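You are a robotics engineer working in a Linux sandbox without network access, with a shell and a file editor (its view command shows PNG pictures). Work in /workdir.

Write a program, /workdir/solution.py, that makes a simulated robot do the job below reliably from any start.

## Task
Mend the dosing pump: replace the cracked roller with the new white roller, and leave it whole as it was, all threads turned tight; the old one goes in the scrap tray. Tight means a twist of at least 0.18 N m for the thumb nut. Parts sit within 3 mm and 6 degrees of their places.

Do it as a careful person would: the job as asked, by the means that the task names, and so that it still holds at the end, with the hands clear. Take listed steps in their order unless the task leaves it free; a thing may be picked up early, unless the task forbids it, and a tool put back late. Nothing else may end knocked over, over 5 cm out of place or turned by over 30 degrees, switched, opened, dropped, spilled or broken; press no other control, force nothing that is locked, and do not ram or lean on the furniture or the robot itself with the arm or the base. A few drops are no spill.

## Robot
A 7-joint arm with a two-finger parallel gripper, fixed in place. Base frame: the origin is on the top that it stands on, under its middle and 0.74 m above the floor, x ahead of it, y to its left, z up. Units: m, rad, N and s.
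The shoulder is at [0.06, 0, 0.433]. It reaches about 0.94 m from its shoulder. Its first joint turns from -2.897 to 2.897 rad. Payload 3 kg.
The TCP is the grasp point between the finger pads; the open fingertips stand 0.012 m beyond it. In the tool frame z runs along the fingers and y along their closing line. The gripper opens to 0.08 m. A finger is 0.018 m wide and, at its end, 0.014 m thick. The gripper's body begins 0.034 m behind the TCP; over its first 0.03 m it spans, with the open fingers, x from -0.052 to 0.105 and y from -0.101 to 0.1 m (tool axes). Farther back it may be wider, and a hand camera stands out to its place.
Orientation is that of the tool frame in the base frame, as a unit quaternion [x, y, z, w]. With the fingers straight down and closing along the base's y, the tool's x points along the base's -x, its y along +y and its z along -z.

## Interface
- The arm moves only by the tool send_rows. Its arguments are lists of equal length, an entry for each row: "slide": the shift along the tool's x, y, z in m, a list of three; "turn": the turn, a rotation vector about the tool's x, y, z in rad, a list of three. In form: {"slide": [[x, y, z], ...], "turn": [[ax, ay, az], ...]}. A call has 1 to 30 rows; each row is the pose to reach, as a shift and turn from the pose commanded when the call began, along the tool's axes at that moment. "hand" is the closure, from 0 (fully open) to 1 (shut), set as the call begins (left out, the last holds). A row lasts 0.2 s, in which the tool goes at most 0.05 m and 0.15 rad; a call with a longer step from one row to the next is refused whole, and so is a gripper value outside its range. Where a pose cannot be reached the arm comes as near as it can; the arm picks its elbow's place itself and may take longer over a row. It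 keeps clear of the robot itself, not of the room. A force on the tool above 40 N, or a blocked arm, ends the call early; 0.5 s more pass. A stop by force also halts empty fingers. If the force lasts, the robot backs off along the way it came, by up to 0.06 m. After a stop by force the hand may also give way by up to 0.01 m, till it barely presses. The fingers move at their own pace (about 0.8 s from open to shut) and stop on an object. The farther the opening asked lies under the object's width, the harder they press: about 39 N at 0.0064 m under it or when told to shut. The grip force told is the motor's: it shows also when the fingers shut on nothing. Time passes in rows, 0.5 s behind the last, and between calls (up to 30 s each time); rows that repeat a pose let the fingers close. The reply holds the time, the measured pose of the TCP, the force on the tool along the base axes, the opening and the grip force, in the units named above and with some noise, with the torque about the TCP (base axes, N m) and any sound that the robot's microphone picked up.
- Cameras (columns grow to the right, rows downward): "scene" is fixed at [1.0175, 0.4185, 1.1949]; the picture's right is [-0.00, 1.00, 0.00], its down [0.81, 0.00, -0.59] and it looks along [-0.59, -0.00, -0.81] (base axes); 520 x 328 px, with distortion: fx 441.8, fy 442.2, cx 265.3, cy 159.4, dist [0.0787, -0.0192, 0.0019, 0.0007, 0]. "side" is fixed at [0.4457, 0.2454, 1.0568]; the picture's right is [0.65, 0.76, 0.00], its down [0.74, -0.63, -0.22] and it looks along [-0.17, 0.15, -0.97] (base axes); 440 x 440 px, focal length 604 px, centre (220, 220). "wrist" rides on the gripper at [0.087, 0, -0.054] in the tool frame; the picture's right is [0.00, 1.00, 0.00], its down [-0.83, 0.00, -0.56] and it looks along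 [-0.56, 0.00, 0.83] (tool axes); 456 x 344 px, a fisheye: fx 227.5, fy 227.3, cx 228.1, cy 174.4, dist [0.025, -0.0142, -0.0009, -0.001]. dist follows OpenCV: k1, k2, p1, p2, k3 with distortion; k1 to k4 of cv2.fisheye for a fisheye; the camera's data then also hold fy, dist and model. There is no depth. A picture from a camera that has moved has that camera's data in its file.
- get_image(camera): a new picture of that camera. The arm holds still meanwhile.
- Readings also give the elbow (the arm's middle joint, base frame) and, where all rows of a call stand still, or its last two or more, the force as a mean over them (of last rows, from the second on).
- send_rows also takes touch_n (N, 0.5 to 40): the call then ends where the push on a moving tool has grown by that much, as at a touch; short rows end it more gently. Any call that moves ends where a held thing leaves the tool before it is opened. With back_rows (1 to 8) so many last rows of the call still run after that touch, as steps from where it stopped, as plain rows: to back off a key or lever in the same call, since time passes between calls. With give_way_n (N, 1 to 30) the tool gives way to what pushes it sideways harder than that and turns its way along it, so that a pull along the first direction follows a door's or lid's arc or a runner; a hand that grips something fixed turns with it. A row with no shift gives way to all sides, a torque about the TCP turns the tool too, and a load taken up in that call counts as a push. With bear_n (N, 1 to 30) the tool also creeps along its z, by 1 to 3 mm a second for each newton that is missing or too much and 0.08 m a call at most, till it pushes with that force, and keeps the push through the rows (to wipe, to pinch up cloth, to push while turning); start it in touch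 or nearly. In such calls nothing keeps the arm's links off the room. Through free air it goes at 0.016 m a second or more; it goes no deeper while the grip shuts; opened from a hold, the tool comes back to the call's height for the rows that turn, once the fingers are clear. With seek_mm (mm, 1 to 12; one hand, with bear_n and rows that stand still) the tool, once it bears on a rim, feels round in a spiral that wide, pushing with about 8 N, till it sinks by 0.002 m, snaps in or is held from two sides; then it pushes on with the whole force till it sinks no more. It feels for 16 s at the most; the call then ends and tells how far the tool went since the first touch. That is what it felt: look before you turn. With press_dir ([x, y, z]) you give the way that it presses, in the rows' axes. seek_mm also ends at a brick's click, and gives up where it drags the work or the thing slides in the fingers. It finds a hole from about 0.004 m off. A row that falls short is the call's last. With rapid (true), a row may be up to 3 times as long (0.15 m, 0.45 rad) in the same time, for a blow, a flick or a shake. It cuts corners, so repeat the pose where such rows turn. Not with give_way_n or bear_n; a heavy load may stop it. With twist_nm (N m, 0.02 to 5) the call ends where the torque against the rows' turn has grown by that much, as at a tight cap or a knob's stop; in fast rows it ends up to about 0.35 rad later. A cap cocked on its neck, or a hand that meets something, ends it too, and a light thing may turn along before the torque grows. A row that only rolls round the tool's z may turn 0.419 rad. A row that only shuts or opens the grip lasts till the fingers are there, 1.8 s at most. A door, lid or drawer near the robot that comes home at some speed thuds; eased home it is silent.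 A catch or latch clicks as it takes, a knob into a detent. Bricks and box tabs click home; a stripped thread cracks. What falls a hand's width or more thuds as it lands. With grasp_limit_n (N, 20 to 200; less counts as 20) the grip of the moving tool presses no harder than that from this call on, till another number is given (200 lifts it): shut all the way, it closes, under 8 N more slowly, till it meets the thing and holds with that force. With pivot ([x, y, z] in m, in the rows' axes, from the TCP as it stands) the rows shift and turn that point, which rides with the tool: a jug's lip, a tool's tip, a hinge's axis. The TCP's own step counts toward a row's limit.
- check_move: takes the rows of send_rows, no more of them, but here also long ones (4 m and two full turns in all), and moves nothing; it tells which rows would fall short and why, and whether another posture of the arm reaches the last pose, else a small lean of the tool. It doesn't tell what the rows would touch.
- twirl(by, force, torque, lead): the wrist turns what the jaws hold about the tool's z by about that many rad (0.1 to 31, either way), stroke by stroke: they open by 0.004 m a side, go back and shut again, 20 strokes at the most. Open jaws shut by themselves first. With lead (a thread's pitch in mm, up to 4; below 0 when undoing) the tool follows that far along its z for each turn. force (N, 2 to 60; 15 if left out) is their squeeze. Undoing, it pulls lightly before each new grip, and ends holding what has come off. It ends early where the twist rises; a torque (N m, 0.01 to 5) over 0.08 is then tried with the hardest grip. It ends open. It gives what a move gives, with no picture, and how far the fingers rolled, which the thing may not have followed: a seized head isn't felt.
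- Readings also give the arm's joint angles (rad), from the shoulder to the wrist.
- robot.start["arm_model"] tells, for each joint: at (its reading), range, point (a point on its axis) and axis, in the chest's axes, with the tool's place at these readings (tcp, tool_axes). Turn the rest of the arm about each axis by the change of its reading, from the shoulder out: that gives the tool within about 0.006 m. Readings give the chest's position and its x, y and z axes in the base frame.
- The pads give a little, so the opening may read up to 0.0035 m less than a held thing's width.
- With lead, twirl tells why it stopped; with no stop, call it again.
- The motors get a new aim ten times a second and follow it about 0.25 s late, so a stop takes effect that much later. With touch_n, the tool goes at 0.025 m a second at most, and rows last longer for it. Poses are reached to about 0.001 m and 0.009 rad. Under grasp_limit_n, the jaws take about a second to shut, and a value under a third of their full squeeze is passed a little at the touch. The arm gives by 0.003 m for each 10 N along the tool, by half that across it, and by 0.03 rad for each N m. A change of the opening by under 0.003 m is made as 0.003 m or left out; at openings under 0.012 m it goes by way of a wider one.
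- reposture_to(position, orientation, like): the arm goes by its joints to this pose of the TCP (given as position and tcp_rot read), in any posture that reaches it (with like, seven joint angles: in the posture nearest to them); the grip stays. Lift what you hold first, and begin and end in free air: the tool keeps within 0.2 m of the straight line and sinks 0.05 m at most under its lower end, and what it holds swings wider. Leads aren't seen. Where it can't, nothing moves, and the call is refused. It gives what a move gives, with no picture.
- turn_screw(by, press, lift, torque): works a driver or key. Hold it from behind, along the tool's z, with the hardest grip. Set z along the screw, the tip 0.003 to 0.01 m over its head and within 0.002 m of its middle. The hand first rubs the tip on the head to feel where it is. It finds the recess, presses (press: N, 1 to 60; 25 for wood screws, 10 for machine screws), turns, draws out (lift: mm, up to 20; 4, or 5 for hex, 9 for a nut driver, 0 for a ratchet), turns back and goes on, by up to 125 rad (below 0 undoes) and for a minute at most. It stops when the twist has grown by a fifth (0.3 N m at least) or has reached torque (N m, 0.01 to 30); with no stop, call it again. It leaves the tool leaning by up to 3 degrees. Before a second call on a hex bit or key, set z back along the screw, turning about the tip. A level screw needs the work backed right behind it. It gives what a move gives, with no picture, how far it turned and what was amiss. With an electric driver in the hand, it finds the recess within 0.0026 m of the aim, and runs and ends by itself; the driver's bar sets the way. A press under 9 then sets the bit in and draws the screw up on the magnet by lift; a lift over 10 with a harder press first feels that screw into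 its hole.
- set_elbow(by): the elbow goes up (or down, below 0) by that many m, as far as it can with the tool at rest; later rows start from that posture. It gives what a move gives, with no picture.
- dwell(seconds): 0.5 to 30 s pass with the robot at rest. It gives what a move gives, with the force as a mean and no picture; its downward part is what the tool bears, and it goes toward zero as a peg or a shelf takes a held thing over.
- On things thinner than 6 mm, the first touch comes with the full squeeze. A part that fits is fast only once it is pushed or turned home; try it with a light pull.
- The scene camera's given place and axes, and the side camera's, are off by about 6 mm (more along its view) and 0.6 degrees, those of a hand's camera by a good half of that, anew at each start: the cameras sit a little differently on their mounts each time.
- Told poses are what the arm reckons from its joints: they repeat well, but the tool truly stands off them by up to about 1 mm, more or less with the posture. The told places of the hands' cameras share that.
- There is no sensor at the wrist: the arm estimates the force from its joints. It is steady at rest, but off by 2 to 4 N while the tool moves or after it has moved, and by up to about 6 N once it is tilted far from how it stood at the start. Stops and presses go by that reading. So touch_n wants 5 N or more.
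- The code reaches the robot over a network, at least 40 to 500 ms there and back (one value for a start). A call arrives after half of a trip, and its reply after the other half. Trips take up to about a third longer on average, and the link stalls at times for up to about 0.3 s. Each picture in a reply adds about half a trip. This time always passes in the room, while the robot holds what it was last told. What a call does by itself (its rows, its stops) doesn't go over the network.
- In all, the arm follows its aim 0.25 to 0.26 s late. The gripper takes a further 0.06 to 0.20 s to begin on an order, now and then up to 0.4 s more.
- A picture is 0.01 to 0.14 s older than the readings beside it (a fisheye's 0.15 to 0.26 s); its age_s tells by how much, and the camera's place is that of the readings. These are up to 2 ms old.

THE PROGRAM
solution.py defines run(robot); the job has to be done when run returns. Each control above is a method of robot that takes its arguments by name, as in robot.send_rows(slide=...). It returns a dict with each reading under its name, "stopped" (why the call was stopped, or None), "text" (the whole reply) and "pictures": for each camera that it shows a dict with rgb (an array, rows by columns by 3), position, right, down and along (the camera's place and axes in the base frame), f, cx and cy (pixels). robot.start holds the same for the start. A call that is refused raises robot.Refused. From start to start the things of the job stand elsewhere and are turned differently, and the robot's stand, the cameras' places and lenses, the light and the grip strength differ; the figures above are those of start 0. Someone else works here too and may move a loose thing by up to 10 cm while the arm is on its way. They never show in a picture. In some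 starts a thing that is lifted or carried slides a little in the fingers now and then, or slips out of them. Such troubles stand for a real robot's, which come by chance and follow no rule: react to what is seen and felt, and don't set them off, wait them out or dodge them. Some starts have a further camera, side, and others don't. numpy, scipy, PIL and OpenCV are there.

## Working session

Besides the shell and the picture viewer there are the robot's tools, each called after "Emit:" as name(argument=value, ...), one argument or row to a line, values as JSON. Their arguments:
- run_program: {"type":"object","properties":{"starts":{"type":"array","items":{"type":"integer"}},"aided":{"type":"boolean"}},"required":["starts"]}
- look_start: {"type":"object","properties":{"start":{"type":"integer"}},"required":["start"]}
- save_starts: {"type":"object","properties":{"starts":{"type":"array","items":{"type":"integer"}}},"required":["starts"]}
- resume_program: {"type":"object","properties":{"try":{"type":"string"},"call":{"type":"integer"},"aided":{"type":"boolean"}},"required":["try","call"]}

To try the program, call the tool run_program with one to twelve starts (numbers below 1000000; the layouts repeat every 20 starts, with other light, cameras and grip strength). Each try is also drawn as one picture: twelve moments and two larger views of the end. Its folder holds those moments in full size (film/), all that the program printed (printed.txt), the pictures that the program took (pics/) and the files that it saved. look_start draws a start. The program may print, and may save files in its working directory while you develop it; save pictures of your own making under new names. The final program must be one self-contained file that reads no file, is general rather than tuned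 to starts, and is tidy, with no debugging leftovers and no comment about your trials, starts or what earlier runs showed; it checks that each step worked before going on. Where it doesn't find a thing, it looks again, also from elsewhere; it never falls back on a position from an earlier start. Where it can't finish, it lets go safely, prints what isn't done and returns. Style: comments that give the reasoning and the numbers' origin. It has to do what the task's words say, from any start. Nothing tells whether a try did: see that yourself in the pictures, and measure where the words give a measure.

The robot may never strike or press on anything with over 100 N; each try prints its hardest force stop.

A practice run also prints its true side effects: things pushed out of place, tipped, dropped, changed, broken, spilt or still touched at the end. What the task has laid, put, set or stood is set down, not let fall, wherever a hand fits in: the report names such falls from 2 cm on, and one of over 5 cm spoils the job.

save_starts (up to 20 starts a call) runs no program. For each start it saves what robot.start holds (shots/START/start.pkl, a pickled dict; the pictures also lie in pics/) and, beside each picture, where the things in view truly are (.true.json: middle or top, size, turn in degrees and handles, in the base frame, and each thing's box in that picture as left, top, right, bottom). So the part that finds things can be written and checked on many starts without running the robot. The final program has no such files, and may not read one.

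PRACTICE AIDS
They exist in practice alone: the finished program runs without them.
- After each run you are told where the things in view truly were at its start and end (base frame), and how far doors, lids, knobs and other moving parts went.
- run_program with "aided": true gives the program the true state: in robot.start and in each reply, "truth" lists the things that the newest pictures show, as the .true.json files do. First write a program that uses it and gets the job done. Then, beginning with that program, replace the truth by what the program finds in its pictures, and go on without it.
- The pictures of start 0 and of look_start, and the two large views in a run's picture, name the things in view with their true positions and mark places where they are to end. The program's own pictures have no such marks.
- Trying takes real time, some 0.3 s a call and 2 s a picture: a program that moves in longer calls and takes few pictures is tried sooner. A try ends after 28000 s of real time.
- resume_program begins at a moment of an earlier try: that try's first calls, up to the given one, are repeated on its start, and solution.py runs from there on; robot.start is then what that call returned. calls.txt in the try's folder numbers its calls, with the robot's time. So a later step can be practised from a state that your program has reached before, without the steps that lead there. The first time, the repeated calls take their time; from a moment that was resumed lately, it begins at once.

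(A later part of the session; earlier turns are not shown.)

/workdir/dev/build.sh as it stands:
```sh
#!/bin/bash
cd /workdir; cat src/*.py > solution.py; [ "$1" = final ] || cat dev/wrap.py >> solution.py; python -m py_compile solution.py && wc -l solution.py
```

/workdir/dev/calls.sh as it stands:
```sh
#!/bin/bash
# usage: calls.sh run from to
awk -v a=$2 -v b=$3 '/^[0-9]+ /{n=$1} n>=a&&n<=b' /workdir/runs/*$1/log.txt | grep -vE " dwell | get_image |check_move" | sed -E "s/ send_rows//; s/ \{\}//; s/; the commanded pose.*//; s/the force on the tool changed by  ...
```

```bash
cd /workdir && sed -n 1,330p src/50_job.py
```

```text
# ------------------------------------------------------------------ the job

HIGH = 0.32  # with the tool this high, the hand clears the leaflet, the tallest thing on the table
CLOSE = 0.16  # from this height, just above the pump, a pixel is about a millimetre on the table
LOW = 0.09  # the fingers, with a small part in them, then just clear the tallest loose thing
SLACK = 0.011  # the fingers open this much wider than what they take
ABOVE = 0.022  # this far above a grip, the fingertips are 10 mm clear of the part
LEAST_LEAN, MOST_LEAN = -0.5, 0.8  # the camera, or the gripper's body, is then 10 mm off the table
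PITCH = 1 * MM / (2 * np.pi)  # of the M6 studs, per radian
THREAD = 6 * MM  # a nut's way from the thread's start to its seat
TIGHT = 0.18  # N m, from the task
IN_PUMP, ASKEW, ON_TOP, IN_TRAY = "in the pump", "askew in the pump", "on the table", "in the tray"


class Part:
    """A loose thing. seat is its place in the pump, clear how far above that it leaves its pins."""

    def __init__(self, name, kind, seat=None, clear=0.0):
        self.name, self.kind, self.seat, self.clear = name, kind, seat, clear
        self.ways_up = [kind] + [toppled(kind, *np.radians(fall)) for fall in kind.falls]
        self.upset = False  # whether it may have toppled since it was last seen
        self.pose = None  # where it was last; None while it is held
        self.doubted = None  # where a close look has missed it
        self.rise = 0.0  # how far a nut has been turned up from its seat

    @property
    def on_table(self):
        return self.pose is not None and self.pose.p[2] < 3 * MM


class Job:
    def __init__(self, robot):
        self.robot, self.arm = robot, Arm(robot)
        self.mount = Pose()  # how the wrist camera sits off its told place
        self.pump = self.leaflet = None
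        self.overview = []  # views that show where the table is bare
        self.nuts = [Part(f"{side} thumb nut", NUT, seat, 0.014) for side, seat in zip(("left", "right"), NUT_SEATS)]
        self.cover = Part("cover", COVER, COVER_SEAT, 0.018)
        self.spider = Part("spider", SPIDER, SPIDER_SEAT, 0.014)
        self.rollers = [Part("roller", NEW_ROLLER, seat) for seat in ROLLER_SEATS]
        self.old, self.new = Part("cracked roller", OLD_ROLLER), Part("new roller", NEW_ROLLER, clear=0.034)
        self.tray = Part("scrap tray", TRAY)
        self.parts = [*self.nuts, self.cover, self.spider, *self.rollers, self.old, self.new, self.tray]
        self.held = self.hold = None  # the part in the fingers, and its pose in the tool frame

    # ---- looking

    def bodies(self, but=None):
        things = [(HOUSING, self.pump), (LEAFLET, self.leaflet)]
        things += [(part.kind.solids, part.pose) for part in self.parts if part is not but]
        return [STAND] + [Body(solids, pose) for solids, pose in things if pose]

    @property
    def load(self):
        """The held part's solids in the tool frame."""
        return placed(self.held.kind.solids, self.hold) if self.held else []

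    @property
    def home(self):
        """The heading with the hand along the leaflet and the camera in front of the pump."""
        return self.pump.yaw + np.pi / 2

    def seat(self, part):
        return (self.pump * part.seat).shifted(part.rise * UP)

    def look(self, at=None):
        """A wrist picture in which all but the part looked at is known."""
        self.arm.rest()  # the arm creeps for a moment after a move, and the picture is a little old
        picture = self.robot.get_image(camera="wrist")["pictures"]["wrist"]
        hand = hand_solids(self.arm.opening) + ([] if at is self.held else self.load)
        return View(picture, self.mount, [Body(hand, self.arm.tool), *self.bodies(at)])

    def look_down_on(self, point, height, at=None, heading=None, past=0.05):
        """With the fingers that far past the point. Where reach is short, the hand turns."""
        heading = self.home if heading is None else heading
        tools = [(downward(point, heading + turn) * Pose([-past, 0, 0])).at_height(height)
                 for turn in (0, 1, -1, 2, -2, 3)]
        tool = self.arm.eased(min(tools, key=lambda t: max(np.linalg.norm(t.step_to(self.arm.eased(t))), 0.03)))
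        while tool.p[2] < HIGH and self.room(tool, self.arm.opening, load=self.load) < 0.015:
            tool = tool.shifted(0.02 * UP)
        self.travel(tool)
        return self.look(at)

    def find_pump(self):
        """Takes guesses from all cameras and checks them from above; failing that, sweeps the table."""
        def guesses(views):
            found = sorted((match for view in views for match in matches(view, SHUT_PUMP)), key=lambda m: -m[0])
            return [pose for score, pose in found if score > 0.45][:3]

        def all_guesses():
            yield from guesses(View(picture) for picture in self.robot.start["pictures"].values())
            for bearing in (1.4, 0.7, 0, -0.7, -1.4):
                self.travel(downward(self.arm.point(0.5 * np.exp(1j * bearing), HIGH + 0.08), bearing))
                yield from guesses([self.look(), View(self.robot.get_image(camera="scene")["pictures"]["scene"])])

        for guess in all_guesses():
            middle = self.arm.headings(guess.p).mean()
            view = self.look_down_on(guess.p, HIGH, heading=middle + wrapped(guess.yaw + np.pi / 2 - middle, np.pi))
            for score, pose in matches(view, SHUT_PUMP):
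                if score > 0.6 and np.linalg.norm(pose.p - guess.p) < 0.06:
                    # Only the blue tube clamps tell its front from its back.
                    clamps = MM * np.array([(x, -56, 68) for x in (-19, -16, -13, 13, 16, 19)])
                    either = [fit_pose([view], Body(SHUT_PUMP.solids, pose * turned("z", yaw)), ON_TABLE)[0]
                              for yaw in (0, np.pi)]
                    return max(either, key=lambda pump: share([view], "blue", pump(clamps))), view
        raise Trouble("no pump was found")

    def survey(self):
        """Measures the pump and the leaflet. Views of the pump with the wrist turned both ways tell
        the pump's true place from the camera's misplacement, which turns with the wrist."""
        self.arm.unwind()
        pump, view = self.find_pump()
        views, home = [view], self.arm.heading(downward(pump.p, pump.yaw + np.pi / 2))
        # The swings grow step by step, so that each view is foreseen to within a few pixels.
        for y, z, swing in ((0.13, HIGH, 0), (-0.16, HIGH, 0), (0, 0.28, -0.3), (0, 0.21, 0.5),
                            (0, CLOSE, 1.4), (0, CLOSE, 0), (0, CLOSE, -1.4)):
            self.arm.move(self.arm.eased(downward(pump([0, y, z]), np.clip(home + swing, *self.arm.headings(pump.p)))))
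            views.append(self.look())
            x, agreement = fit(views, SHUT_PUMP.solids,
                               lambda x: (pump.nudged(x[:6]), [(v.told * self.mount).nudged(x[6:]) for v in views]),
                               ON_TABLE + [0.003] * 3 + [0.006] * 3, (8, 6, 4, 3, 2, 2, 1.5))
            pump, self.mount = pump.nudged(x[:6]), self.mount.nudged(x[6:])
        if agreement < 0.5:
            raise Setback("the views of the pump don't agree")
        self.pump, self.overview = pump, views[:3]
        for part in self.parts:
            part.pose = part.seat and self.seat(part)
        for view in self.overview:
            view.learn(Body(SHUT_PUMP.solids, pump))
        self.leaflet = find_leaflet(self.overview[:2], pump.p)
        for view in self.overview if self.leaflet else []:
            view.learn(Body(LEAFLET, self.leaflet))
        return True

    def sighting(self, view, part, near):
        """Where the view shows such a part on the table, if it does; turned as nearly as may be
        like the old pose, since each part is to go back the way round it was."""
        found = [(score - np.linalg.norm(pose.p - near.p), pose, kind)
                 for kind in (part.ways_up if part.upset else [part.kind]) for score, pose in matches(view, kind)
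                 if score > 0.55 and np.linalg.norm(pose.p - near.p) < 0.4]
        if not found:
            return None
        _, pose, kind = max(found, key=lambda match: match[0])
        pose = fit_pose([view], Body(kind.solids, pose), ON_TABLE, (3, 2, 1.5, 1.5))[0]
        turn = wrapped(pose.yaw - near.yaw, kind.period) if kind.period else 0
        return Pose(pose.p) * turned("z", near.yaw + turn)

    def examine(self, part, view):
        """Finds which way up the part lies: only the true way fits slanting views from all sides."""
        views = [view] + [self.look_down_on(part.pose.p, LOW, part, self.home + turn, past=-0.03)
                          for turn in (1.5, 0, -1.5)]
        found = [(*climb(views, kind, part.pose * turned("z", turn)), kind)
                 for kind in part.ways_up for turn in np.arange(0, kind.period or 0.1, 0.6)]
        _, pose, part.kind = max(found, key=lambda match: match[0])
        part.pose, part.upset = fit_pose(views, Body(part.kind.solids, pose), ON_TABLE, (3, 2, 1.5, 1.5))[0], False

    def locate(self, part):
        """Finds a part on the table, first where it was last, and measures it from straight above.
        Returns the view that shows it."""
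        if not part.pose:
            found = [match for view in self.overview for match in matches(view, part.kind)]
            part.pose = max(found, key=lambda match: match[0])[1] if found else self.pump
        last = part.pose = part.pose.at_height(0)
        places = [last.p + self.pump.R @ (x, y, 0) for x, y in ((0, 0), (0, -0.12), (0.12, 0), (-0.12, 0))]
        places += list(self.pump([(-0.12, 0.05, 0), (0, 0.08, 0), (0.2, 0.05, 0), (0.2, -0.15, 0), (-0.1, -0.15, 0)]))
        close = LOW if self.held else CLOSE  # nothing is carried higher than need be
        for place, height in [(last.p, close)] + [(place, HIGH) for place in places]:
            near = last
            for _ in range(3):
                view = self.look_down_on(place, height, part)
                near = self.sighting(view, part, near)
                if not near:
                    break
                if height == close and np.linalg.norm(near.p - place) < 0.015:
                    part.pose = near
                    if part.upset:
                        self.examine(part, view)
                    return view
                place, height = near.p, close
        raise Trouble(f"the {part.name} was not found")

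    def notice_moves(self, view):
        """A loose thing that shows where the table should be bare has been moved: finds it anew."""
        for part in self.parts:
            if part.on_table and self.sighting(view, part, part.pose):
                self.locate(part)

    def in_seat(self, part):
        """Glare may bleach a glossy face, so it is looked at from another side before it counts as gone."""
        seat = self.seat(part)
        return any(self.look_down_on(seat.p, CLOSE, part, self.home + turn).fill(part.kind, seat) > 0.3
                   for turn in (0, 1))

    def in_tray(self, part):
        """A roller covers at least 4 % of the tray's floor, however it lies."""
        view = self.locate(self.tray)
        floor = self.tray.pose(table_grid((0, 0), 1, 0.04) * [0.049, 0.039, 0] + 0.02 * UP)
        return view.sample(view.tones[part.kind.tone], view.project(floor)).mean() > 0.02

    def find(self, part):
        """Looks for the part and tells what sort of place it is in."""
        x, y, z = part.pose.p - self.seat(part).p
        if np.hypot(x, y) < 0.01 and not part.on_table:
            part.pose = self.seat(part)
            return IN_PUMP if z < 5 * MM and self.in_seat(part) else ASKEW  # it was felt home, and looks it
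        if part is self.old and self.in_tray(part):
            part.pose = part.pose.at_height(4 * MM)
            return IN_TRAY
        self.locate(part)
        return ON_TOP

    def find_cracked(self):
        """The cracked roller has turned brown; the sound ones are white."""
        for turn in (0, 1, -1):
            view = self.look_down_on(self.pump.p, CLOSE, heading=self.home + turn)
            brown = [roller for roller in self.rollers if view.fill(OLD_ROLLER, roller.pose) > 0.5]
            if len(brown) == 1:
                self.parts.remove(brown[0])
                self.old.pose, self.old.seat, self.new.seat = brown[0].pose, brown[0].seat, brown[0].seat
                return True
        raise Trouble("the cracked roller can't be told from the others")

    # ---- keeping clear

    def room(self, tool, opening, but=None, load=()):
        """The least distance of the forearm, the hand and what it carries from everything else."""
        hand = tool(skin(hand_solids(opening) + list(load)))
        wrist = tool(skin(CAMERA_AND_WRIST + self.arm.forearm(tool), 0.014))
        if wrist[:, 2].min() < 8 * MM:  # too near the table
            return 0.0
        return clearance(np.vstack([hand, wrist]), self.bodies(but)).min()

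    def choose(self, tools, part, margin=0.0):
        """Of these tool poses at the part, one in reach with room for the open hand: the most room, up
        to 15 mm, at a price of 1 mm for each radian off the home heading and 12 mm for each of lean."""
        rated, opening = [], part.kind.width + SLACK
        for tool in filter(self.arm.may_reach, tools):
            room = self.room(tool, opening, part)
            price = abs(wrapped(tool.yaw - self.home)) + 12 * np.hypot(*tool.R[:2, 2])
            if room > margin:
                rated.append((min(room, 0.015) - MM * price, tool))
        for _, tool in sorted(rated, key=lambda entry: -entry[0])[:24]:
            way_in = [drawn_back(tool, ABOVE).shifted(rise * UP) for rise in (0, 0.015, 0.03)]
            if (all(self.room(pose, opening, part) > 0 for pose in way_in)
                    and self.arm.reaches(tool.at_height(0.18), tool.shifted(-6 * MM * UP))):
                return tool
        return None

    def travel(self, goal):
        """Up, across and down, no higher than the things in between call for."""
        arm = self.arm
        height = max(arm.aim.p[2], goal.p[2])
        while height < HIGH and any(self.room(tool, arm.opening, load=self.load) < 0.01 for tool in arm.way(
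                arm.aim.at_height(height), [arm.aim.at_height(height), goal.at_height(height)], 0.015, 0.15)):
            height += 0.012
        # The arm cuts corners, so the rows pause at each.
        arm.move(*[arm.aim.at_height(height)] * 2, *[goal.at_height(height)] * 3, goal)

    # ---- taking

    def grip_for(self, part):
        """A tool pose that takes the part by its top, which is round on all of them."""
        point = part.pose(part.kind.top * UP)
        if part.kind is NUT and not part.on_table:
            return downward(point, self.stroke_ends(part).mean())
        tools = [downward(point, part.pose.yaw + np.pi / 2 + turn) for turn in TURNS]
        suitable = []
        if part.kind.tilt:  # square to its sides or its ends
            suitable = tools[::10]
        elif part.kind.period:  # the grip should suit its seat too
            seated = [self.seat(part) * part.pose.inv() * tool for tool in tools]
            suitable = [tool for tool, there in zip(tools, seated)
                        if abs(wrapped(there.yaw - self.home)) < 1.5 and self.arm.may_reach(there)]
        # Where room or reach is short, any grip will do, even one that leans about the fingertips: the
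        # part can be set down in a better place and taken anew.
        leans = (0, 0.25, -0.25, 0.45, LEAST_LEAN, 0.65, MOST_LEAN) if part.on_table else (0,)
        others = [tool * Pose([-0.01 * lean, 0, 0]) * turned("y", lean) for tool in tools for lean in leans]
        tool = self.choose(suitable, part) or self.choose(others, part)
        if not tool:
            raise Trouble(f"there is no room to take the {part.name}")
        return tool

    def still_there(self, part):
        """A last look from close by, as someone may have moved it. The hand's shadow can fool this look,
        so it is not believed twice about a place where the part was seen from above in between."""
        view, doubted = self.look(part), part.doubted
        seen, _ = fit_pose([view], Body(part.kind.solids, part.pose), ON_TABLE, (6, 4, 3, 2, 1.5))
        if view.fill(part.kind, seen) > 0.6 and np.linalg.norm(seen.p - part.pose.p) < 3 * MM:
            return True
        part.doubted = part.pose
        return doubted and np.linalg.norm(doubted.p - part.pose.p) < 3 * MM

    def take(self, part, tool=None):
        arm, tool = self.arm, tool or self.grip_for(part)
        over = drawn_back(tool, ABOVE)
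        part.upset = len(part.ways_up) > 1  # till it has been set down on its foot
        arm.open(part.kind.width + SLACK)
        self.travel(over)
        if part.on_table and not self.still_there(part):
            raise Setback("it isn't where it was")
        arm.home_in(over)
        perch = 0.0
        if not arm.feel(tool.p[2], 2 * MM, 8, axial=True):  # it may lie higher than it should, on something
            arm.move(arm.aim.shifted(3 * MM * UP))
            perch = arm.tool.p[2] - tool.p[2]
        arm.grip()
        misfit = abs(arm.opening + MM - part.kind.width)  # the pads give by a millimetre
        if arm.empty or (misfit > 2.5 * MM and not part.kind.tilt):
            part.pose = part.pose.at_height(0)
            raise Setback("the fingers didn't close on it")
        hold = arm.tool.inv() * part.pose.shifted(perch * UP)
        self.held, self.hold, part.pose = part, Pose(hold.p * [1, 0, 1], hold.R), None  # the jaws centre it

    def lift(self):
        """Draws the held part up, a little farther than the longest pins reach."""
        height = self.arm.tool.p[2]
        if not self.arm.feel(height + 0.036, 5 * MM, 28, axial=True):
            self.arm.feel(height, force=28)
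            self.let_go()
            raise Setback("it doesn't come free")

    def has_twisted(self):
        """Looks at the part in the fingers and, if it has twisted there, corrects the hold."""
        view, kind = self.look(self.held), self.held.kind
        supposed = self.arm.tool * self.hold
        twist = supposed.step_to(find_held(view, kind, supposed))[5]
        if abs(twist) * radius_of(kind) < 1.3 * MM:  # the measurement is no better than that
            return False
```

```bash
cd /workdir && sed -n '331,$p' src/50_job.py
```

```text
        self.hold = self.hold * turned("z", twist)
        return True

    # ---- putting

    def tool_for(self, place, turns=TURNS):
        """A tool pose that puts the held part there, turned by one of these angles."""
        return self.choose([place * turned("z", turn) * self.hold.inv() for turn in turns], self.held)

    def let_go(self):
        part, self.held = self.held, None
        part.pose, part.upset = self.arm.tool * self.hold, part.kind.tilt > 0
        self.arm.open(part.kind.width + SLACK)
        self.arm.move(self.arm.aim.shifted(ABOVE * UP), step=0.01)

    def lowered(self, tool, place):
        """The tool shifted so that the held part's middle is over the place, and its lowest point as high."""
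        points = tool(skin(self.load, 3 * MM))
        return tool.shifted(place - [*points.mean(0)[:2], points[:, 2].min()])

    def set_down(self, tool):
        """Lowers the held part till it is felt to stand, which it should with the tool at that pose."""
        arm = self.arm
        self.travel(tool.shifted(0.018 * UP))
        if arm.feel(tool.p[2] - 0.01, MM):
            raise Setback("nothing bears it")
        if arm.tool.p[2] > tool.p[2] + 0.012:
            raise Setback("something is in its way")
        self.let_go()

    def spots(self, part):
        """Places of bare table with room for the part and the hand, the handiest first."""
        radius = radius_of(part.kind)
        places = self.pump(table_grid((0, 0), 0.32, 0.02))
        places = places[clearance(places + 0.01 * UP, self.bodies()) > radius + 0.05]
        disc = table_grid((0, 0), radius + 0.04, 0.01)
        disc = disc[np.linalg.norm(disc, axis=1) < radius + 0.04]
        places = places[share(self.overview, "table", places[:, None] + disc) > 0.96]
        # Within 0.47 m of the shoulder the arm has to twist round its stand to get down to the table,
        # and from beyond 0.66 m someone could move the part out of an upright hand's reach.
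        out = np.hypot(*(places - self.arm.shoulder).T[:2])
        cost = np.linalg.norm(places - self.pump([0, -0.08, 0]), axis=1) + 3 * np.abs(out - np.clip(out, 0.47, 0.66))
        return places[np.argsort(cost)]

    def park(self):
        def roomy():
            return tool and self.room(tool, kind.width + SLACK, load=self.load) > 0.015

        part, kind = self.held, self.held.kind
        for place in self.spots(part)[:200]:
            if kind.tilt:  # so that it can be stood up there
                pose = Pose(place) * turned("z", np.angle(self.arm.polar(place)))
                tool = self.swing(part, pose, 0.012) and self.tool_for(pose, np.arange(0, 2 * np.pi, kind.period))
            else:
                tool = self.tool_for(Pose(place, self.pump.R))
            if roomy():  # the look has to pass under the held part, whose foot is then above all loose things
                self.notice_moves(self.look_down_on(place, kind.top + 0.065, past=radius_of(kind) - 0.015))
                if roomy():
                    return self.set_down(tool)
        raise Trouble(f"there is no room to put the {part.name} down")

    def swing(self, part, pose, margin=0.0):
        """The two tool poses between which the hand turns a toppled part back, if that swing is
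        nearly in the arm's own plane and there is room for it."""
        kind, outward = part.kind, np.angle(self.arm.polar(pose.p))
        heading, head = outward + wrapped(pose.yaw - outward, kind.period), kind.solids[0]
        top = (Pose(pose.p) * turned("z", heading) * head.frame)(head.half * UP)
        tools = [downward(top, heading, lean).at_height(kind.top)
                 for lean in (MOST_LEAN, max(MOST_LEAN - kind.tilt, LEAST_LEAN))]
        return abs(heading - outward) < 0.5 and all(self.choose([tool], part, margin) for tool in tools) and tools

    def stand_up(self, part, first, last):
        """A full swing is 75 degrees: a part that lay on its side rights itself from there when let go,
        and one that lay upside down is then on its side."""
        place = part.pose.p
        self.take(part, first)
        self.lift()
        self.set_down(self.lowered(last, place))

    def scrap(self):
        """Into the tray's middle. Into a far tray only a hand that leans outward reaches; the roller
        then stands on its rim, and rights itself when let go."""
        self.locate(self.tray)
        floor = self.tray.pose.shifted(4 * MM * UP)
        tool = self.tool_for(floor)
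        if tool:
            return self.set_down(tool)
        inward = np.angle(-self.arm.polar(floor.p))
        places = floor(table_grid((0, 0), 1, 0.5) * [0.032, 0.022, 0])  # 7 mm off the walls at least
        for lean in np.arange(0, 0.7, 0.1):  # the more lean, the lower the forearm
            tools = [self.lowered(downward(place, inward + turn, lean), place)
                     for turn in (0, -0.5, 0.5) for place in places]
            # If the fingertips come down on a wall in the last 5 mm, that does no harm.
            tool = self.choose([tool.shifted(5 * MM * UP) for tool in tools], self.held)
            if tool:
                return self.set_down(tool.shifted(-5 * MM * UP))
        raise Trouble("the tray is out of reach")

    def slip_on(self):
        """Lowers the held part over its pins; tells whether it was felt to reach its seat."""
        arm, part = self.arm, self.held
        for _ in range(3):
            tool = self.tool_for(self.seat(part), [0] if part.kind.period else TURNS)
            if not tool or tool.R[2, 2] > -0.98:  # a hand that leans is too far off for a play of 1 mm
                return False
            over = tool.shifted((part.clear - part.rise + 8 * MM) * UP)  # it may have sunk in the fingers
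            self.travel(over)
            if not (part.kind.period and self.has_twisted()):
                break
        arm.home_in(over)
        arm.feel(tool.p[2] - 3 * MM)
        if arm.tool.p[2] > tool.p[2] + 4 * MM:  # the pins' tips are 8 mm up or more
            arm.carry([arm.aim] * 10, bear_n=8, seek_mm=4)
        if arm.tool.p[2] > tool.p[2] + 4 * MM:
            arm.feel(over.p[2], 4 * MM, 28)
            return False
        return True

    def install(self):
        if not self.held.kind.tilt and self.slip_on():
            self.let_go()
        else:  # on the table it stands straight again, and can be measured and taken anew
            self.park()

    def bring(self, part, place):
        """One try at getting the part to that sort of place; tells whether it is seen there already."""
        if not self.held:
            where = self.find(part)
            if where == place:
                return True
            swing = place == IN_PUMP and part.kind.tilt and self.swing(part, part.pose)
            if swing:
                self.stand_up(part, *swing)
                return False
            self.take(part)
            if part.kind is NUT and where != ON_TOP:
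                self.unscrew(part)
            self.lift()
            if where == ASKEW:
                place = ON_TOP
        {ON_TOP: self.park, IN_TRAY: self.scrap, IN_PUMP: self.install}[place]()
        return False

    # ---- the thumb nuts

    def stroke_ends(self, nut):
        """The headings between which the wrist swings: the camera stays on the pump's open side."""
        axis = self.seat(nut).p
        return np.clip(self.arm.heading(downward(axis, self.home)) + np.array([-1.45, 1.45]), *self.arm.headings(axis))

    def screw(self, nut, angle):
        """Turns the held nut, anticlockwise above 0, rising or sinking with its thread."""
        arm, before = self.arm, nut.rise
        nut.rise = np.clip(before + PITCH * angle, 0, THREAD)
        goal = Pose(arm.aim.p + (nut.rise - before) * UP, turned("z", angle).R @ arm.aim.R)
        if not arm.carry(arm.way(arm.aim, [goal], roll=0.3)):
            self.let_go()
            raise Setback("the hand was stopped in its turn")

    def regrip(self, heading, force=FIRM):
        arm = self.arm
        arm.open(NUT.width + SLACK)
        arm.send(arm.way(arm.aim, [downward(arm.aim.p, heading)], roll=0.4))
        arm.grip(force)

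    def comes_off(self):
        """A pull of 4 mm, about 10 N: a nut on its thread holds the hand back, a free one follows."""
        arm = self.arm
        arm.grip()
        before, aim = arm.tool.p[2], arm.aim
        arm.send(arm.way(aim, [aim.shifted(4 * MM * UP)] * 2, MM))
        risen = arm.tool.p[2] - before
        arm.send([aim])
        return risen > 2 * MM

    def unscrew(self, nut):
        low, high = self.stroke_ends(nut)
        for _ in range(int(1.5 * THREAD / PITCH / (high - low))):
            self.screw(nut, high - self.arm.heading(self.arm.aim))
            if nut.rise == THREAD and self.comes_off():
                return
            self.regrip(low)
        self.let_go()
        raise Setback("it is still on its thread")

    def run_down(self, nut, angle):
        """Turns the nut on with the lightest grip, which slips before it could harm the thread."""
        low, high = self.stroke_ends(nut)
        while angle > 0:
            self.regrip(high, GENTLE)
            self.screw(nut, -min(high - low, angle))
            angle -= high - low

    def twist(self, nut):
        """Turns the nut on a little and measures the twist that this takes, against the reading with
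        the fingers open, which holds the joints' friction."""
        self.arm.grip()
        self.screw(nut, -0.11)
        loaded = self.arm.twist
        self.arm.open(NUT.width + SLACK)
        return loaded - self.arm.twist

    def tighten(self, nut):
        """Starts the thread, runs the nut down and pulls it up. Tells whether it was felt to be tight."""
        self.take(nut)
        if nut.rise == THREAD:
            self.arm.feel(self.arm.tool.p[2] - 3 * MM)
            self.screw(nut, self.stroke_ends(nut)[0] - self.arm.heading(self.arm.aim))
            self.run_down(nut, 2.8)
            if self.comes_off():
                nut.rise = THREAD
                self.let_go()
                raise Setback("its thread didn't take")
        self.run_down(nut, nut.rise / PITCH + 0.5)
        self.regrip(self.stroke_ends(nut)[1])
        firm = 0
        for _ in range(12):
            firm += self.twist(nut) > TIGHT + 0.06  # the reading is good to about that, so two are asked for
            if firm == 2:
                break
        self.let_go()
        return firm == 2

    def fasten(self, nut):
        return self.bring(nut, IN_PUMP) and self.tighten(nut)

    # ---- the whole

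    def steps(self):
        """The leaflet's steps, each with an action that tells when it is done."""
        def step(words, action, part, *more):
            return words.format(part.name), partial(action, part, *more)

        steps = [("find the pump", self.survey)]
        steps += [step("find the {}", self.locate, part) for part in (self.tray, self.new)]
        steps += [step("take the {} off", self.bring, part, ON_TOP) for part in (*self.nuts, self.cover, self.spider)]
        steps += [("find the cracked roller", self.find_cracked),
                  step("put the {} in the tray", self.bring, self.old, IN_TRAY)]
        steps += [step("put the {} on", self.bring, part, IN_PUMP) for part in (self.new, self.spider, self.cover)]
        steps += [step("screw the {} on tight", self.fasten, nut) for nut in self.nuts[::-1]]
        return steps + [step("see that the {} is still in the tray", self.bring, self.old, IN_TRAY)]

    def back_off(self):
        """Takes note of a lost part, lets go of a bad grip and rises clear."""
        arm = self.arm
        if self.held and arm.empty:
            self.held.pose, self.held = arm.tool * self.hold, None
        if arm.shut and not self.held:
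            arm.open(arm.opening + SLACK)
        arm.send(arm.way(arm.aim, [drawn_back(arm.aim, 0.03)], 5 * MM), touch_n=20)

    def persist(self, words, action):
        for _ in range(12):
            try:
                if action():
                    return
            except Setback as setback:
                print(f"While trying to {words}: {setback}.")
                self.back_off()
        raise Trouble("twelve tries were in vain")

    def withdraw(self):
        """Leaves nothing in the fingers, and the hand clear of everything."""
        with suppress(Trouble, self.robot.Refused):
            if self.held:
                self.park()
        with suppress(Trouble, self.robot.Refused):
            if self.held:  # then on whatever is below
                self.arm.feel(0.0, 4 * MM)
                self.let_go()
            self.arm.move(self.arm.aim.at_height(max(self.arm.aim.p[2], HIGH)))


def run(robot):
    job = Job(robot)
    steps = job.steps()
    try:
        while steps:
            job.persist(*steps[0])
            del steps[0]
        print("The pump is mended, both nuts are tight and the cracked roller is in the tray.")
    except (Trouble, robot.Refused) as trouble:
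        print(f"Stopped: {trouble}. Not done: {'; '.join(words for words, _ in steps)}.")
    job.withdraw()
```

```bash
cd /workdir && cat dev/wrap.py dev/log.sh dev/resume.py; ls runs | tail -20; sh dev/log.sh runs/032_start249 | tail -40; dev/build.sh
```

```text
# ---- development wrapper (not part of the final program)
import pickle, traceback, sys, time
np.set_printoptions(precision=2, suppress=True, linewidth=200)
_run = run
class _Spy:
    def __init__(s, robot):
        s._r, s.start, s.Refused, s.n, s.log = robot, robot.start, robot.Refused, 0, open('log.txt', 'w')
    def __getattr__(s, name):
        def call(**kw):
            rep = getattr(s._r, name)(**kw); s.n += 1; s.last = rep
            st = '>'.join(f.name for f in traceback.extract_stack()[:-1] if f.name not in ('<module>', 'run', 'persist', 'bring', 'carry', 'inner', '<genexpr>', 'main', 'send', '_look', '_run_module_as_main', '_run_code', 'rest', 'exec_module', '_call_with_frames_removed'))
            skip = ('chest', 'elbow', 'joint', 't:', 'position', 'tcp_rot', 'ft_force', 'torque:', 'grip_width', 'grasp_force', 'mean')
            txt = ' | '.join(l for l in rep['text'].split('\n') if not l.startswith(skip))
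            o = {k: (round(v, 3) if isinstance(v, float) else v) for k, v in kw.items() if k not in ('slide', 'turn')}
            rd = f"t={rep['t']} p={rep['position']} j7={rep['joint angles'][6]} F={rep['ft_force']} T={rep['torque']} w={rep['grip_width']} g={rep['grasp_force']}" if 'position' in rep else ''
            s.log.write(f"{s.n} {st} {name} n={len(kw.get('slide', []))} {o} {rd} {txt[:300]}\n"); s.log.flush()
            if name == 'get_image': s.pic = rep; s.st = st
            return rep
        return call
_look0 = Job.look
def _look(self, at=None):
    v = _look0(self, at); r = self.robot
    pk = lambda q: q and (q.p, q.R)
    pickle.dump(dict(r.pic['pictures']['wrist'], tcp=self.arm.tool.p, R=self.arm.tool.R, w=self.arm.opening, truth=r.pic.get('truth'), mount=pk(self.mount), pump=pk(self.pump), leaflet=pk(self.leaflet),
                     parts=[(p.name, pk(p.pose)) for p in self.parts], at=at and self.parts.index(at), held=self.held and self.parts.index(self.held), hold=pk(self.hold), st=r.st), open(f'v{r.n:04d}.pkl', 'wb'))
    return v
Job.look = _look
def _trace(owner, name, fmt):
    f = owner[name] if isinstance(owner, dict) else getattr(owner, name)
    def inner(*a, **k):
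        r = f(*a, **k); s = fmt(sys._getframe(1).f_code.co_name, a, r)
        if s: print('  ', s)
        return r
    owner.__setitem__(name, inner) if isinstance(owner, dict) else setattr(owner, name, inner)
_trace(globals(), 'fit_pose', lambda c, a, r: c == 'still_there' and f"take {np.round(a[1].pose.step_to(r[0]) * 1000, 1)[:2].tolist()}")
_trace(globals(), 'find_held', lambda c, a, r: f"held {np.round(a[2].step_to(r) * [1e3, 1e3, 1e3, 1, 1, 57.3], 1)[[0, 1, 2, 5]].tolist()}")
_trace(globals(), 'fit', lambda c, a, r: c == 'survey' and f"agree {r[1]:.2f}")
_trace(View, 'fill', lambda c, a, r: f"fill {r:.2f}")
_trace(Job, 'twist', lambda c, a, r: f"twist {r:.2f}")
_trace(Job, 'comes_off', lambda c, a, r: f"off {r}")
_trace(Job, 'slip_on', lambda c, a, r: f"slip_on {r}")
_trace(Job, 'find', lambda c, a, r: f"FOUND {a[1].name} {r}")
_trace(View, 'sample', lambda c, a, r: c == 'in_tray' and f"intray {r.mean():.3f}")
def run(robot):
    spy = _Spy(robot); t0 = time.process_time()
    out = sys.stdout
    class Tee:
        def write(s, x): spy.log.write(x)
        def flush(s): pass
    sys.stdout = Tee(); end = 'returned'
    try: _run(spy)
    except Exception as e: traceback.print_exc(file=sys.stdout); end = repr(e); robot.dwell(seconds=2); robot.get_image(camera='wrist'); robot.get_image(camera='scene')
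    finally: sys.stdout = out; spy.log.close()
    print(end, spy.n, 'calls, cpu', round(time.process_time() - t0), '|', ' '.join(l.strip()[:110] for l in open('log.txt') if l.startswith(('While', 'Stopped', 'The pump'))).replace('While trying to ', '').replace(', both nuts are tight and the cracked roller is in the tray', '')[:600])
#!/bin/bash
# usage: log.sh rundir...   prints the program's own lines compactly
for d in "$@"; do echo "== $d"; grep -vE "^[0-9]+ |^  File|^     *[~^a-z]|^Traceback" $d/log.txt | sed -E 's/ +/ /g; s/thumb //g' | tr '\n' ';'; echo; done
# usage: resume.py run look "step words"  -> solution.py that rebuilds the Job from that look's pickle (the looked-at part is taken as upset)
import sys,glob,pickle,base64,zlib,os
run,look,words=sys.argv[1:4]
fs=sorted(glob.glob(f'runs/{run}/v*.pkl')); L=lambda f: pickle.load(open(f,'rb'))
k=[i for i,f in enumerate(fs) if L(f)['st']=='survey>look'][0]
d=L(f'runs/{run}/v{int(look):04d}.pkl'); d.pop('rgb')
blob=base64.b64encode(zlib.compress(pickle.dumps((d,[L(f) for f in fs[k-1:k+2]],L('shots/0/start.pkl')['arm_model'])))).decode()
os.system('dev/build.sh')
open('solution.py','a').write(f'''
def _run(robot):
    import base64, zlib
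    d, pics, model = pickle.loads(zlib.decompress(base64.b64decode("{blob}")))
    robot.start = dict(robot.start, arm_model=model); P = lambda q: q and Pose(*q)
    j = Job(robot); j.pump, j.leaflet, j.mount = P(d['pump']), P(d['leaflet']), P(d['mount'])
    if len(d['parts']) < len(j.parts): j.parts.remove(j.rollers[2]); j.old.seat = j.new.seat = ROLLER_SEATS[2]
    for p, (n, q) in zip(j.parts, d['parts']):
        p.pose = P(q)
        if p.kind is NUT and p.on_table: p.rise = THREAD
    j.parts[d['at']].upset = len(j.parts[d['at']].ways_up) > 1
    j.overview = [View(p, j.mount, [Body(hand_solids(p['w']), Pose(p['tcp'], p['R'])), STAND, Body(SHUT_PUMP.solids, j.pump), Body(LEAFLET, j.leaflet)]) for p in pics]
    steps = j.steps(); steps = steps[[{words!r} in s[0] for s in steps].index(True):]
    try:
        for s in steps: j.persist(*s)
        print('The pump is mended')
    except Trouble as e: print('Stopped', e)
    j.withdraw()
''')
023_start2
023_start3
023_start4
023_start5
023_start6
023_start7
024_start1
025_start1
026_start1
027_start1
028_start1
029_start0
029_start19
029_start2
029_start9
030_start12
030_start20
030_start39
031_start20
032_start249
== runs/032_start249
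 FOUND new roller on the table; take [0.4, -1.1]; fill 0.96;While trying to put the new roller on: it slipped out of the fingers.; FOUND new roller on the table; take [-1.2, -0.3]; fill 1.00; FOUND new roller on the table; take [0.4, -0.1]; fill 1.00; FOUND new roller on the table; take [-0.1, 0.6]; fill 1.00; slip_on True; fill 1.00; FOUND new roller in the pump; FOUND spider on the table; take [-0.3, 0.2]; fill 1.00; held [-0.0, -0.1, -0.3, -8.0]; held [-0.1, -0.1, -0.7, 2.0]; slip_on True; fill 1.00; FOUND spider in the pump; FOUND cover on the table; take [-0.4, 0.6]; fill 0.84; held [0.1, 0.0, -0.9, -4.4]; held [-0.0, 0.1, -0.7, -0.2]; slip_on True; fill 0.84; FOUND cover in the pump; FOUND right nut on the table; take [-0.7, 0.1]; fill 1.00; slip_on True; fill 1.00; FOUND right nut in the pump; off False; twist 0.16; twist 0.11; twist -0.02; twist 0.21; twist 0.39; twist 0.22; twist 0.23; twist 0.13; twist 0.12; twist 0.47; FOUND left nut on the table; take [-0.1, 0.4]; fill 1.00; slip_on True; fill 1.00; FOUND left nut in the pump; off False; twist 0.35; twist 0.36; intray 0.055; FOUND cracked roller in the tray;The pump is mended;
1405 solution.py
```

```bash
cd /workdir && sh dev/calls.sh 032_start249 1 45 200
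```

```text
1 _run>find>locate>look_down_on>travel>move n=7 p=[0.2251,0.637,0.1594] j7=-0.745 F=[0.9,1.3,-1.7] T=[-0.06,0.14,-0.05] w=0.011 g=0.1 
4 _run>find>locate>look_down_on>travel>move n=9 p=[0.1802,0.5262,0.1602] j7=-0.654 F=[1.2,-0.7,-0.6] T=[0.11,0.21,0.02] w=0.011 g=0.0 
7 _run>find>locate>examine>look_down_on>travel>move n=22 p=[0.2388,0.5116,0.1096] j7=-2.03 F=[0.5,1.9,0.5] T=[-0.19,-0.03,-0.04] w=0.011 g=0.1 
10 _run>find>locate>examine>look_down_on>travel>move n=21 p=[0.2372,0.4709,0.1299] j7=-0.744 F=[0.1,2.3,-0.7] T=[-0.2,0.08,-0.07] w=0.011 g=0.2 
13 _run>find>locate>examine>look_down_on>travel>move n=21 p=[0.1964,0.4694,0.1097] j7=0.576 F=[1.4,0.6,0.2] T=[-0.06,0.17,-0.14] w=0.011 g=0.0 
   FOUND new roller on the table
17 _run>take>open n=1 {hand: 0.525} p=[0.1962,0.4693,0.1098] j7=0.576 F=[1.3,0.5,0.1] T=[-0.05,0.17,-0.16] w=0.038 g=0.1 
18 _run>take>travel>move n=27 p=[0.2056,0.5021,0.0391] j7=-0.356 F=[0.5,-1.4,1.3] T=[0.5,-0.1,-0.04] w=0.038 g=0.2 
   take [0.4,-1.1]
   fill 0.96
21 _run>take>feel n=13 {touch_n: 8} p=[0.2139,0.4942,0.0166] j7=-0.34 F=[-1.1,-0.5,1.1] T=[0.31,-0.1,0.07] w=0.038 g=0.0 
22 _run>take>grip n=1 {hand: 1.0,lim: 36} p=[0.2138,0.4943,0.0168] j7=-0.34 F=[-1.0,-0.5,1.3] T=[0.32,-0.09,0.08] w=0.0308 g=32.3 
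23 _run>lift>feel n=9 {touch_n: 28} p=[0.2012,0.5067,0.0522] j7=-0.363 F=[-0.3,0.8,-2.1] T=[0.02,-0.14,-0.17] w=0.0308 g=31.5 
27 _run>install>park>look_down_on>travel>move n=19 p=[0.4578,0.2347,0.0812] j7=-1.461 F=[-1.3,-0.2,-1.0] T=[0.0,-0.02,-0.04] w=0.0308 g=32.1 
30 _run>install>park>set_down>travel>move n=18 p=[0.4562,0.2405,0.0818] j7=-0.602 F=[0.8,1.4,-1.4] T=[0.13,-0.05,-0.12] w=0.0059 g=0.1 stopped in row 16: the held thing left the tool
While trying to put the new roller on: it slipped out of the fingers.
31 _run>back_off>open n=1 {hand: 0.789} p=[0.4562,0.2404,0.0818] j7=-0.602 F=[1.0,0.9,-1.3] T=[0.16,-0.03,-0.16] w=0.0169 g=0.0 
32 _run>back_off n=7 {touch_n: 20} p=[0.455,0.255,0.1123] j7=-0.609 F=[1.1,0.3,-0.3] T=[0.22,0.14,-0.24] w=0.0169 g=0.0 
33 _run>find>locate>look_down_on>travel>move n=18 p=[0.4212,0.2715,0.1598] j7=-1.599 F=[0.6,2.3,-1.1] T=[-0.24,0.13,-0.1] w=0.0169 g=0.1 
36 _run>find>locate>look_down_on>travel>move n=7 p=[0.3786,0.2601,0.1603] j7=-1.562 F=[-2.0,1.1,0.6] T=[0.02,-0.18,0.02] w=0.0169 g=0.0 
39 _run>find>locate>examine>look_down_on>travel>move n=22 p=[0.4364,0.2447,0.09] j7=-2.829 F=[-0.5,-0.9,0.0] T=[0.08,0.0,-0.11] w=0.0169 g=0.1 
42 _run>find>locate>examine>look_down_on>travel>move n=21 p=[0.4354,0.2036,0.09] j7=-1.862 F=[-0.4,1.2,1.1] T=[-0.22,0.03,-0.08] w=0.0169 g=0.0 
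45 _run>find>locate>examine>look_down_on>travel>move n=20 p=[0.3944,0.2024,0.0898] j7=-0.85 F=[-1.5,0.2,0.3] T=[0.04,-0.08,-0.2] w=0.0169 g=0.0 
```

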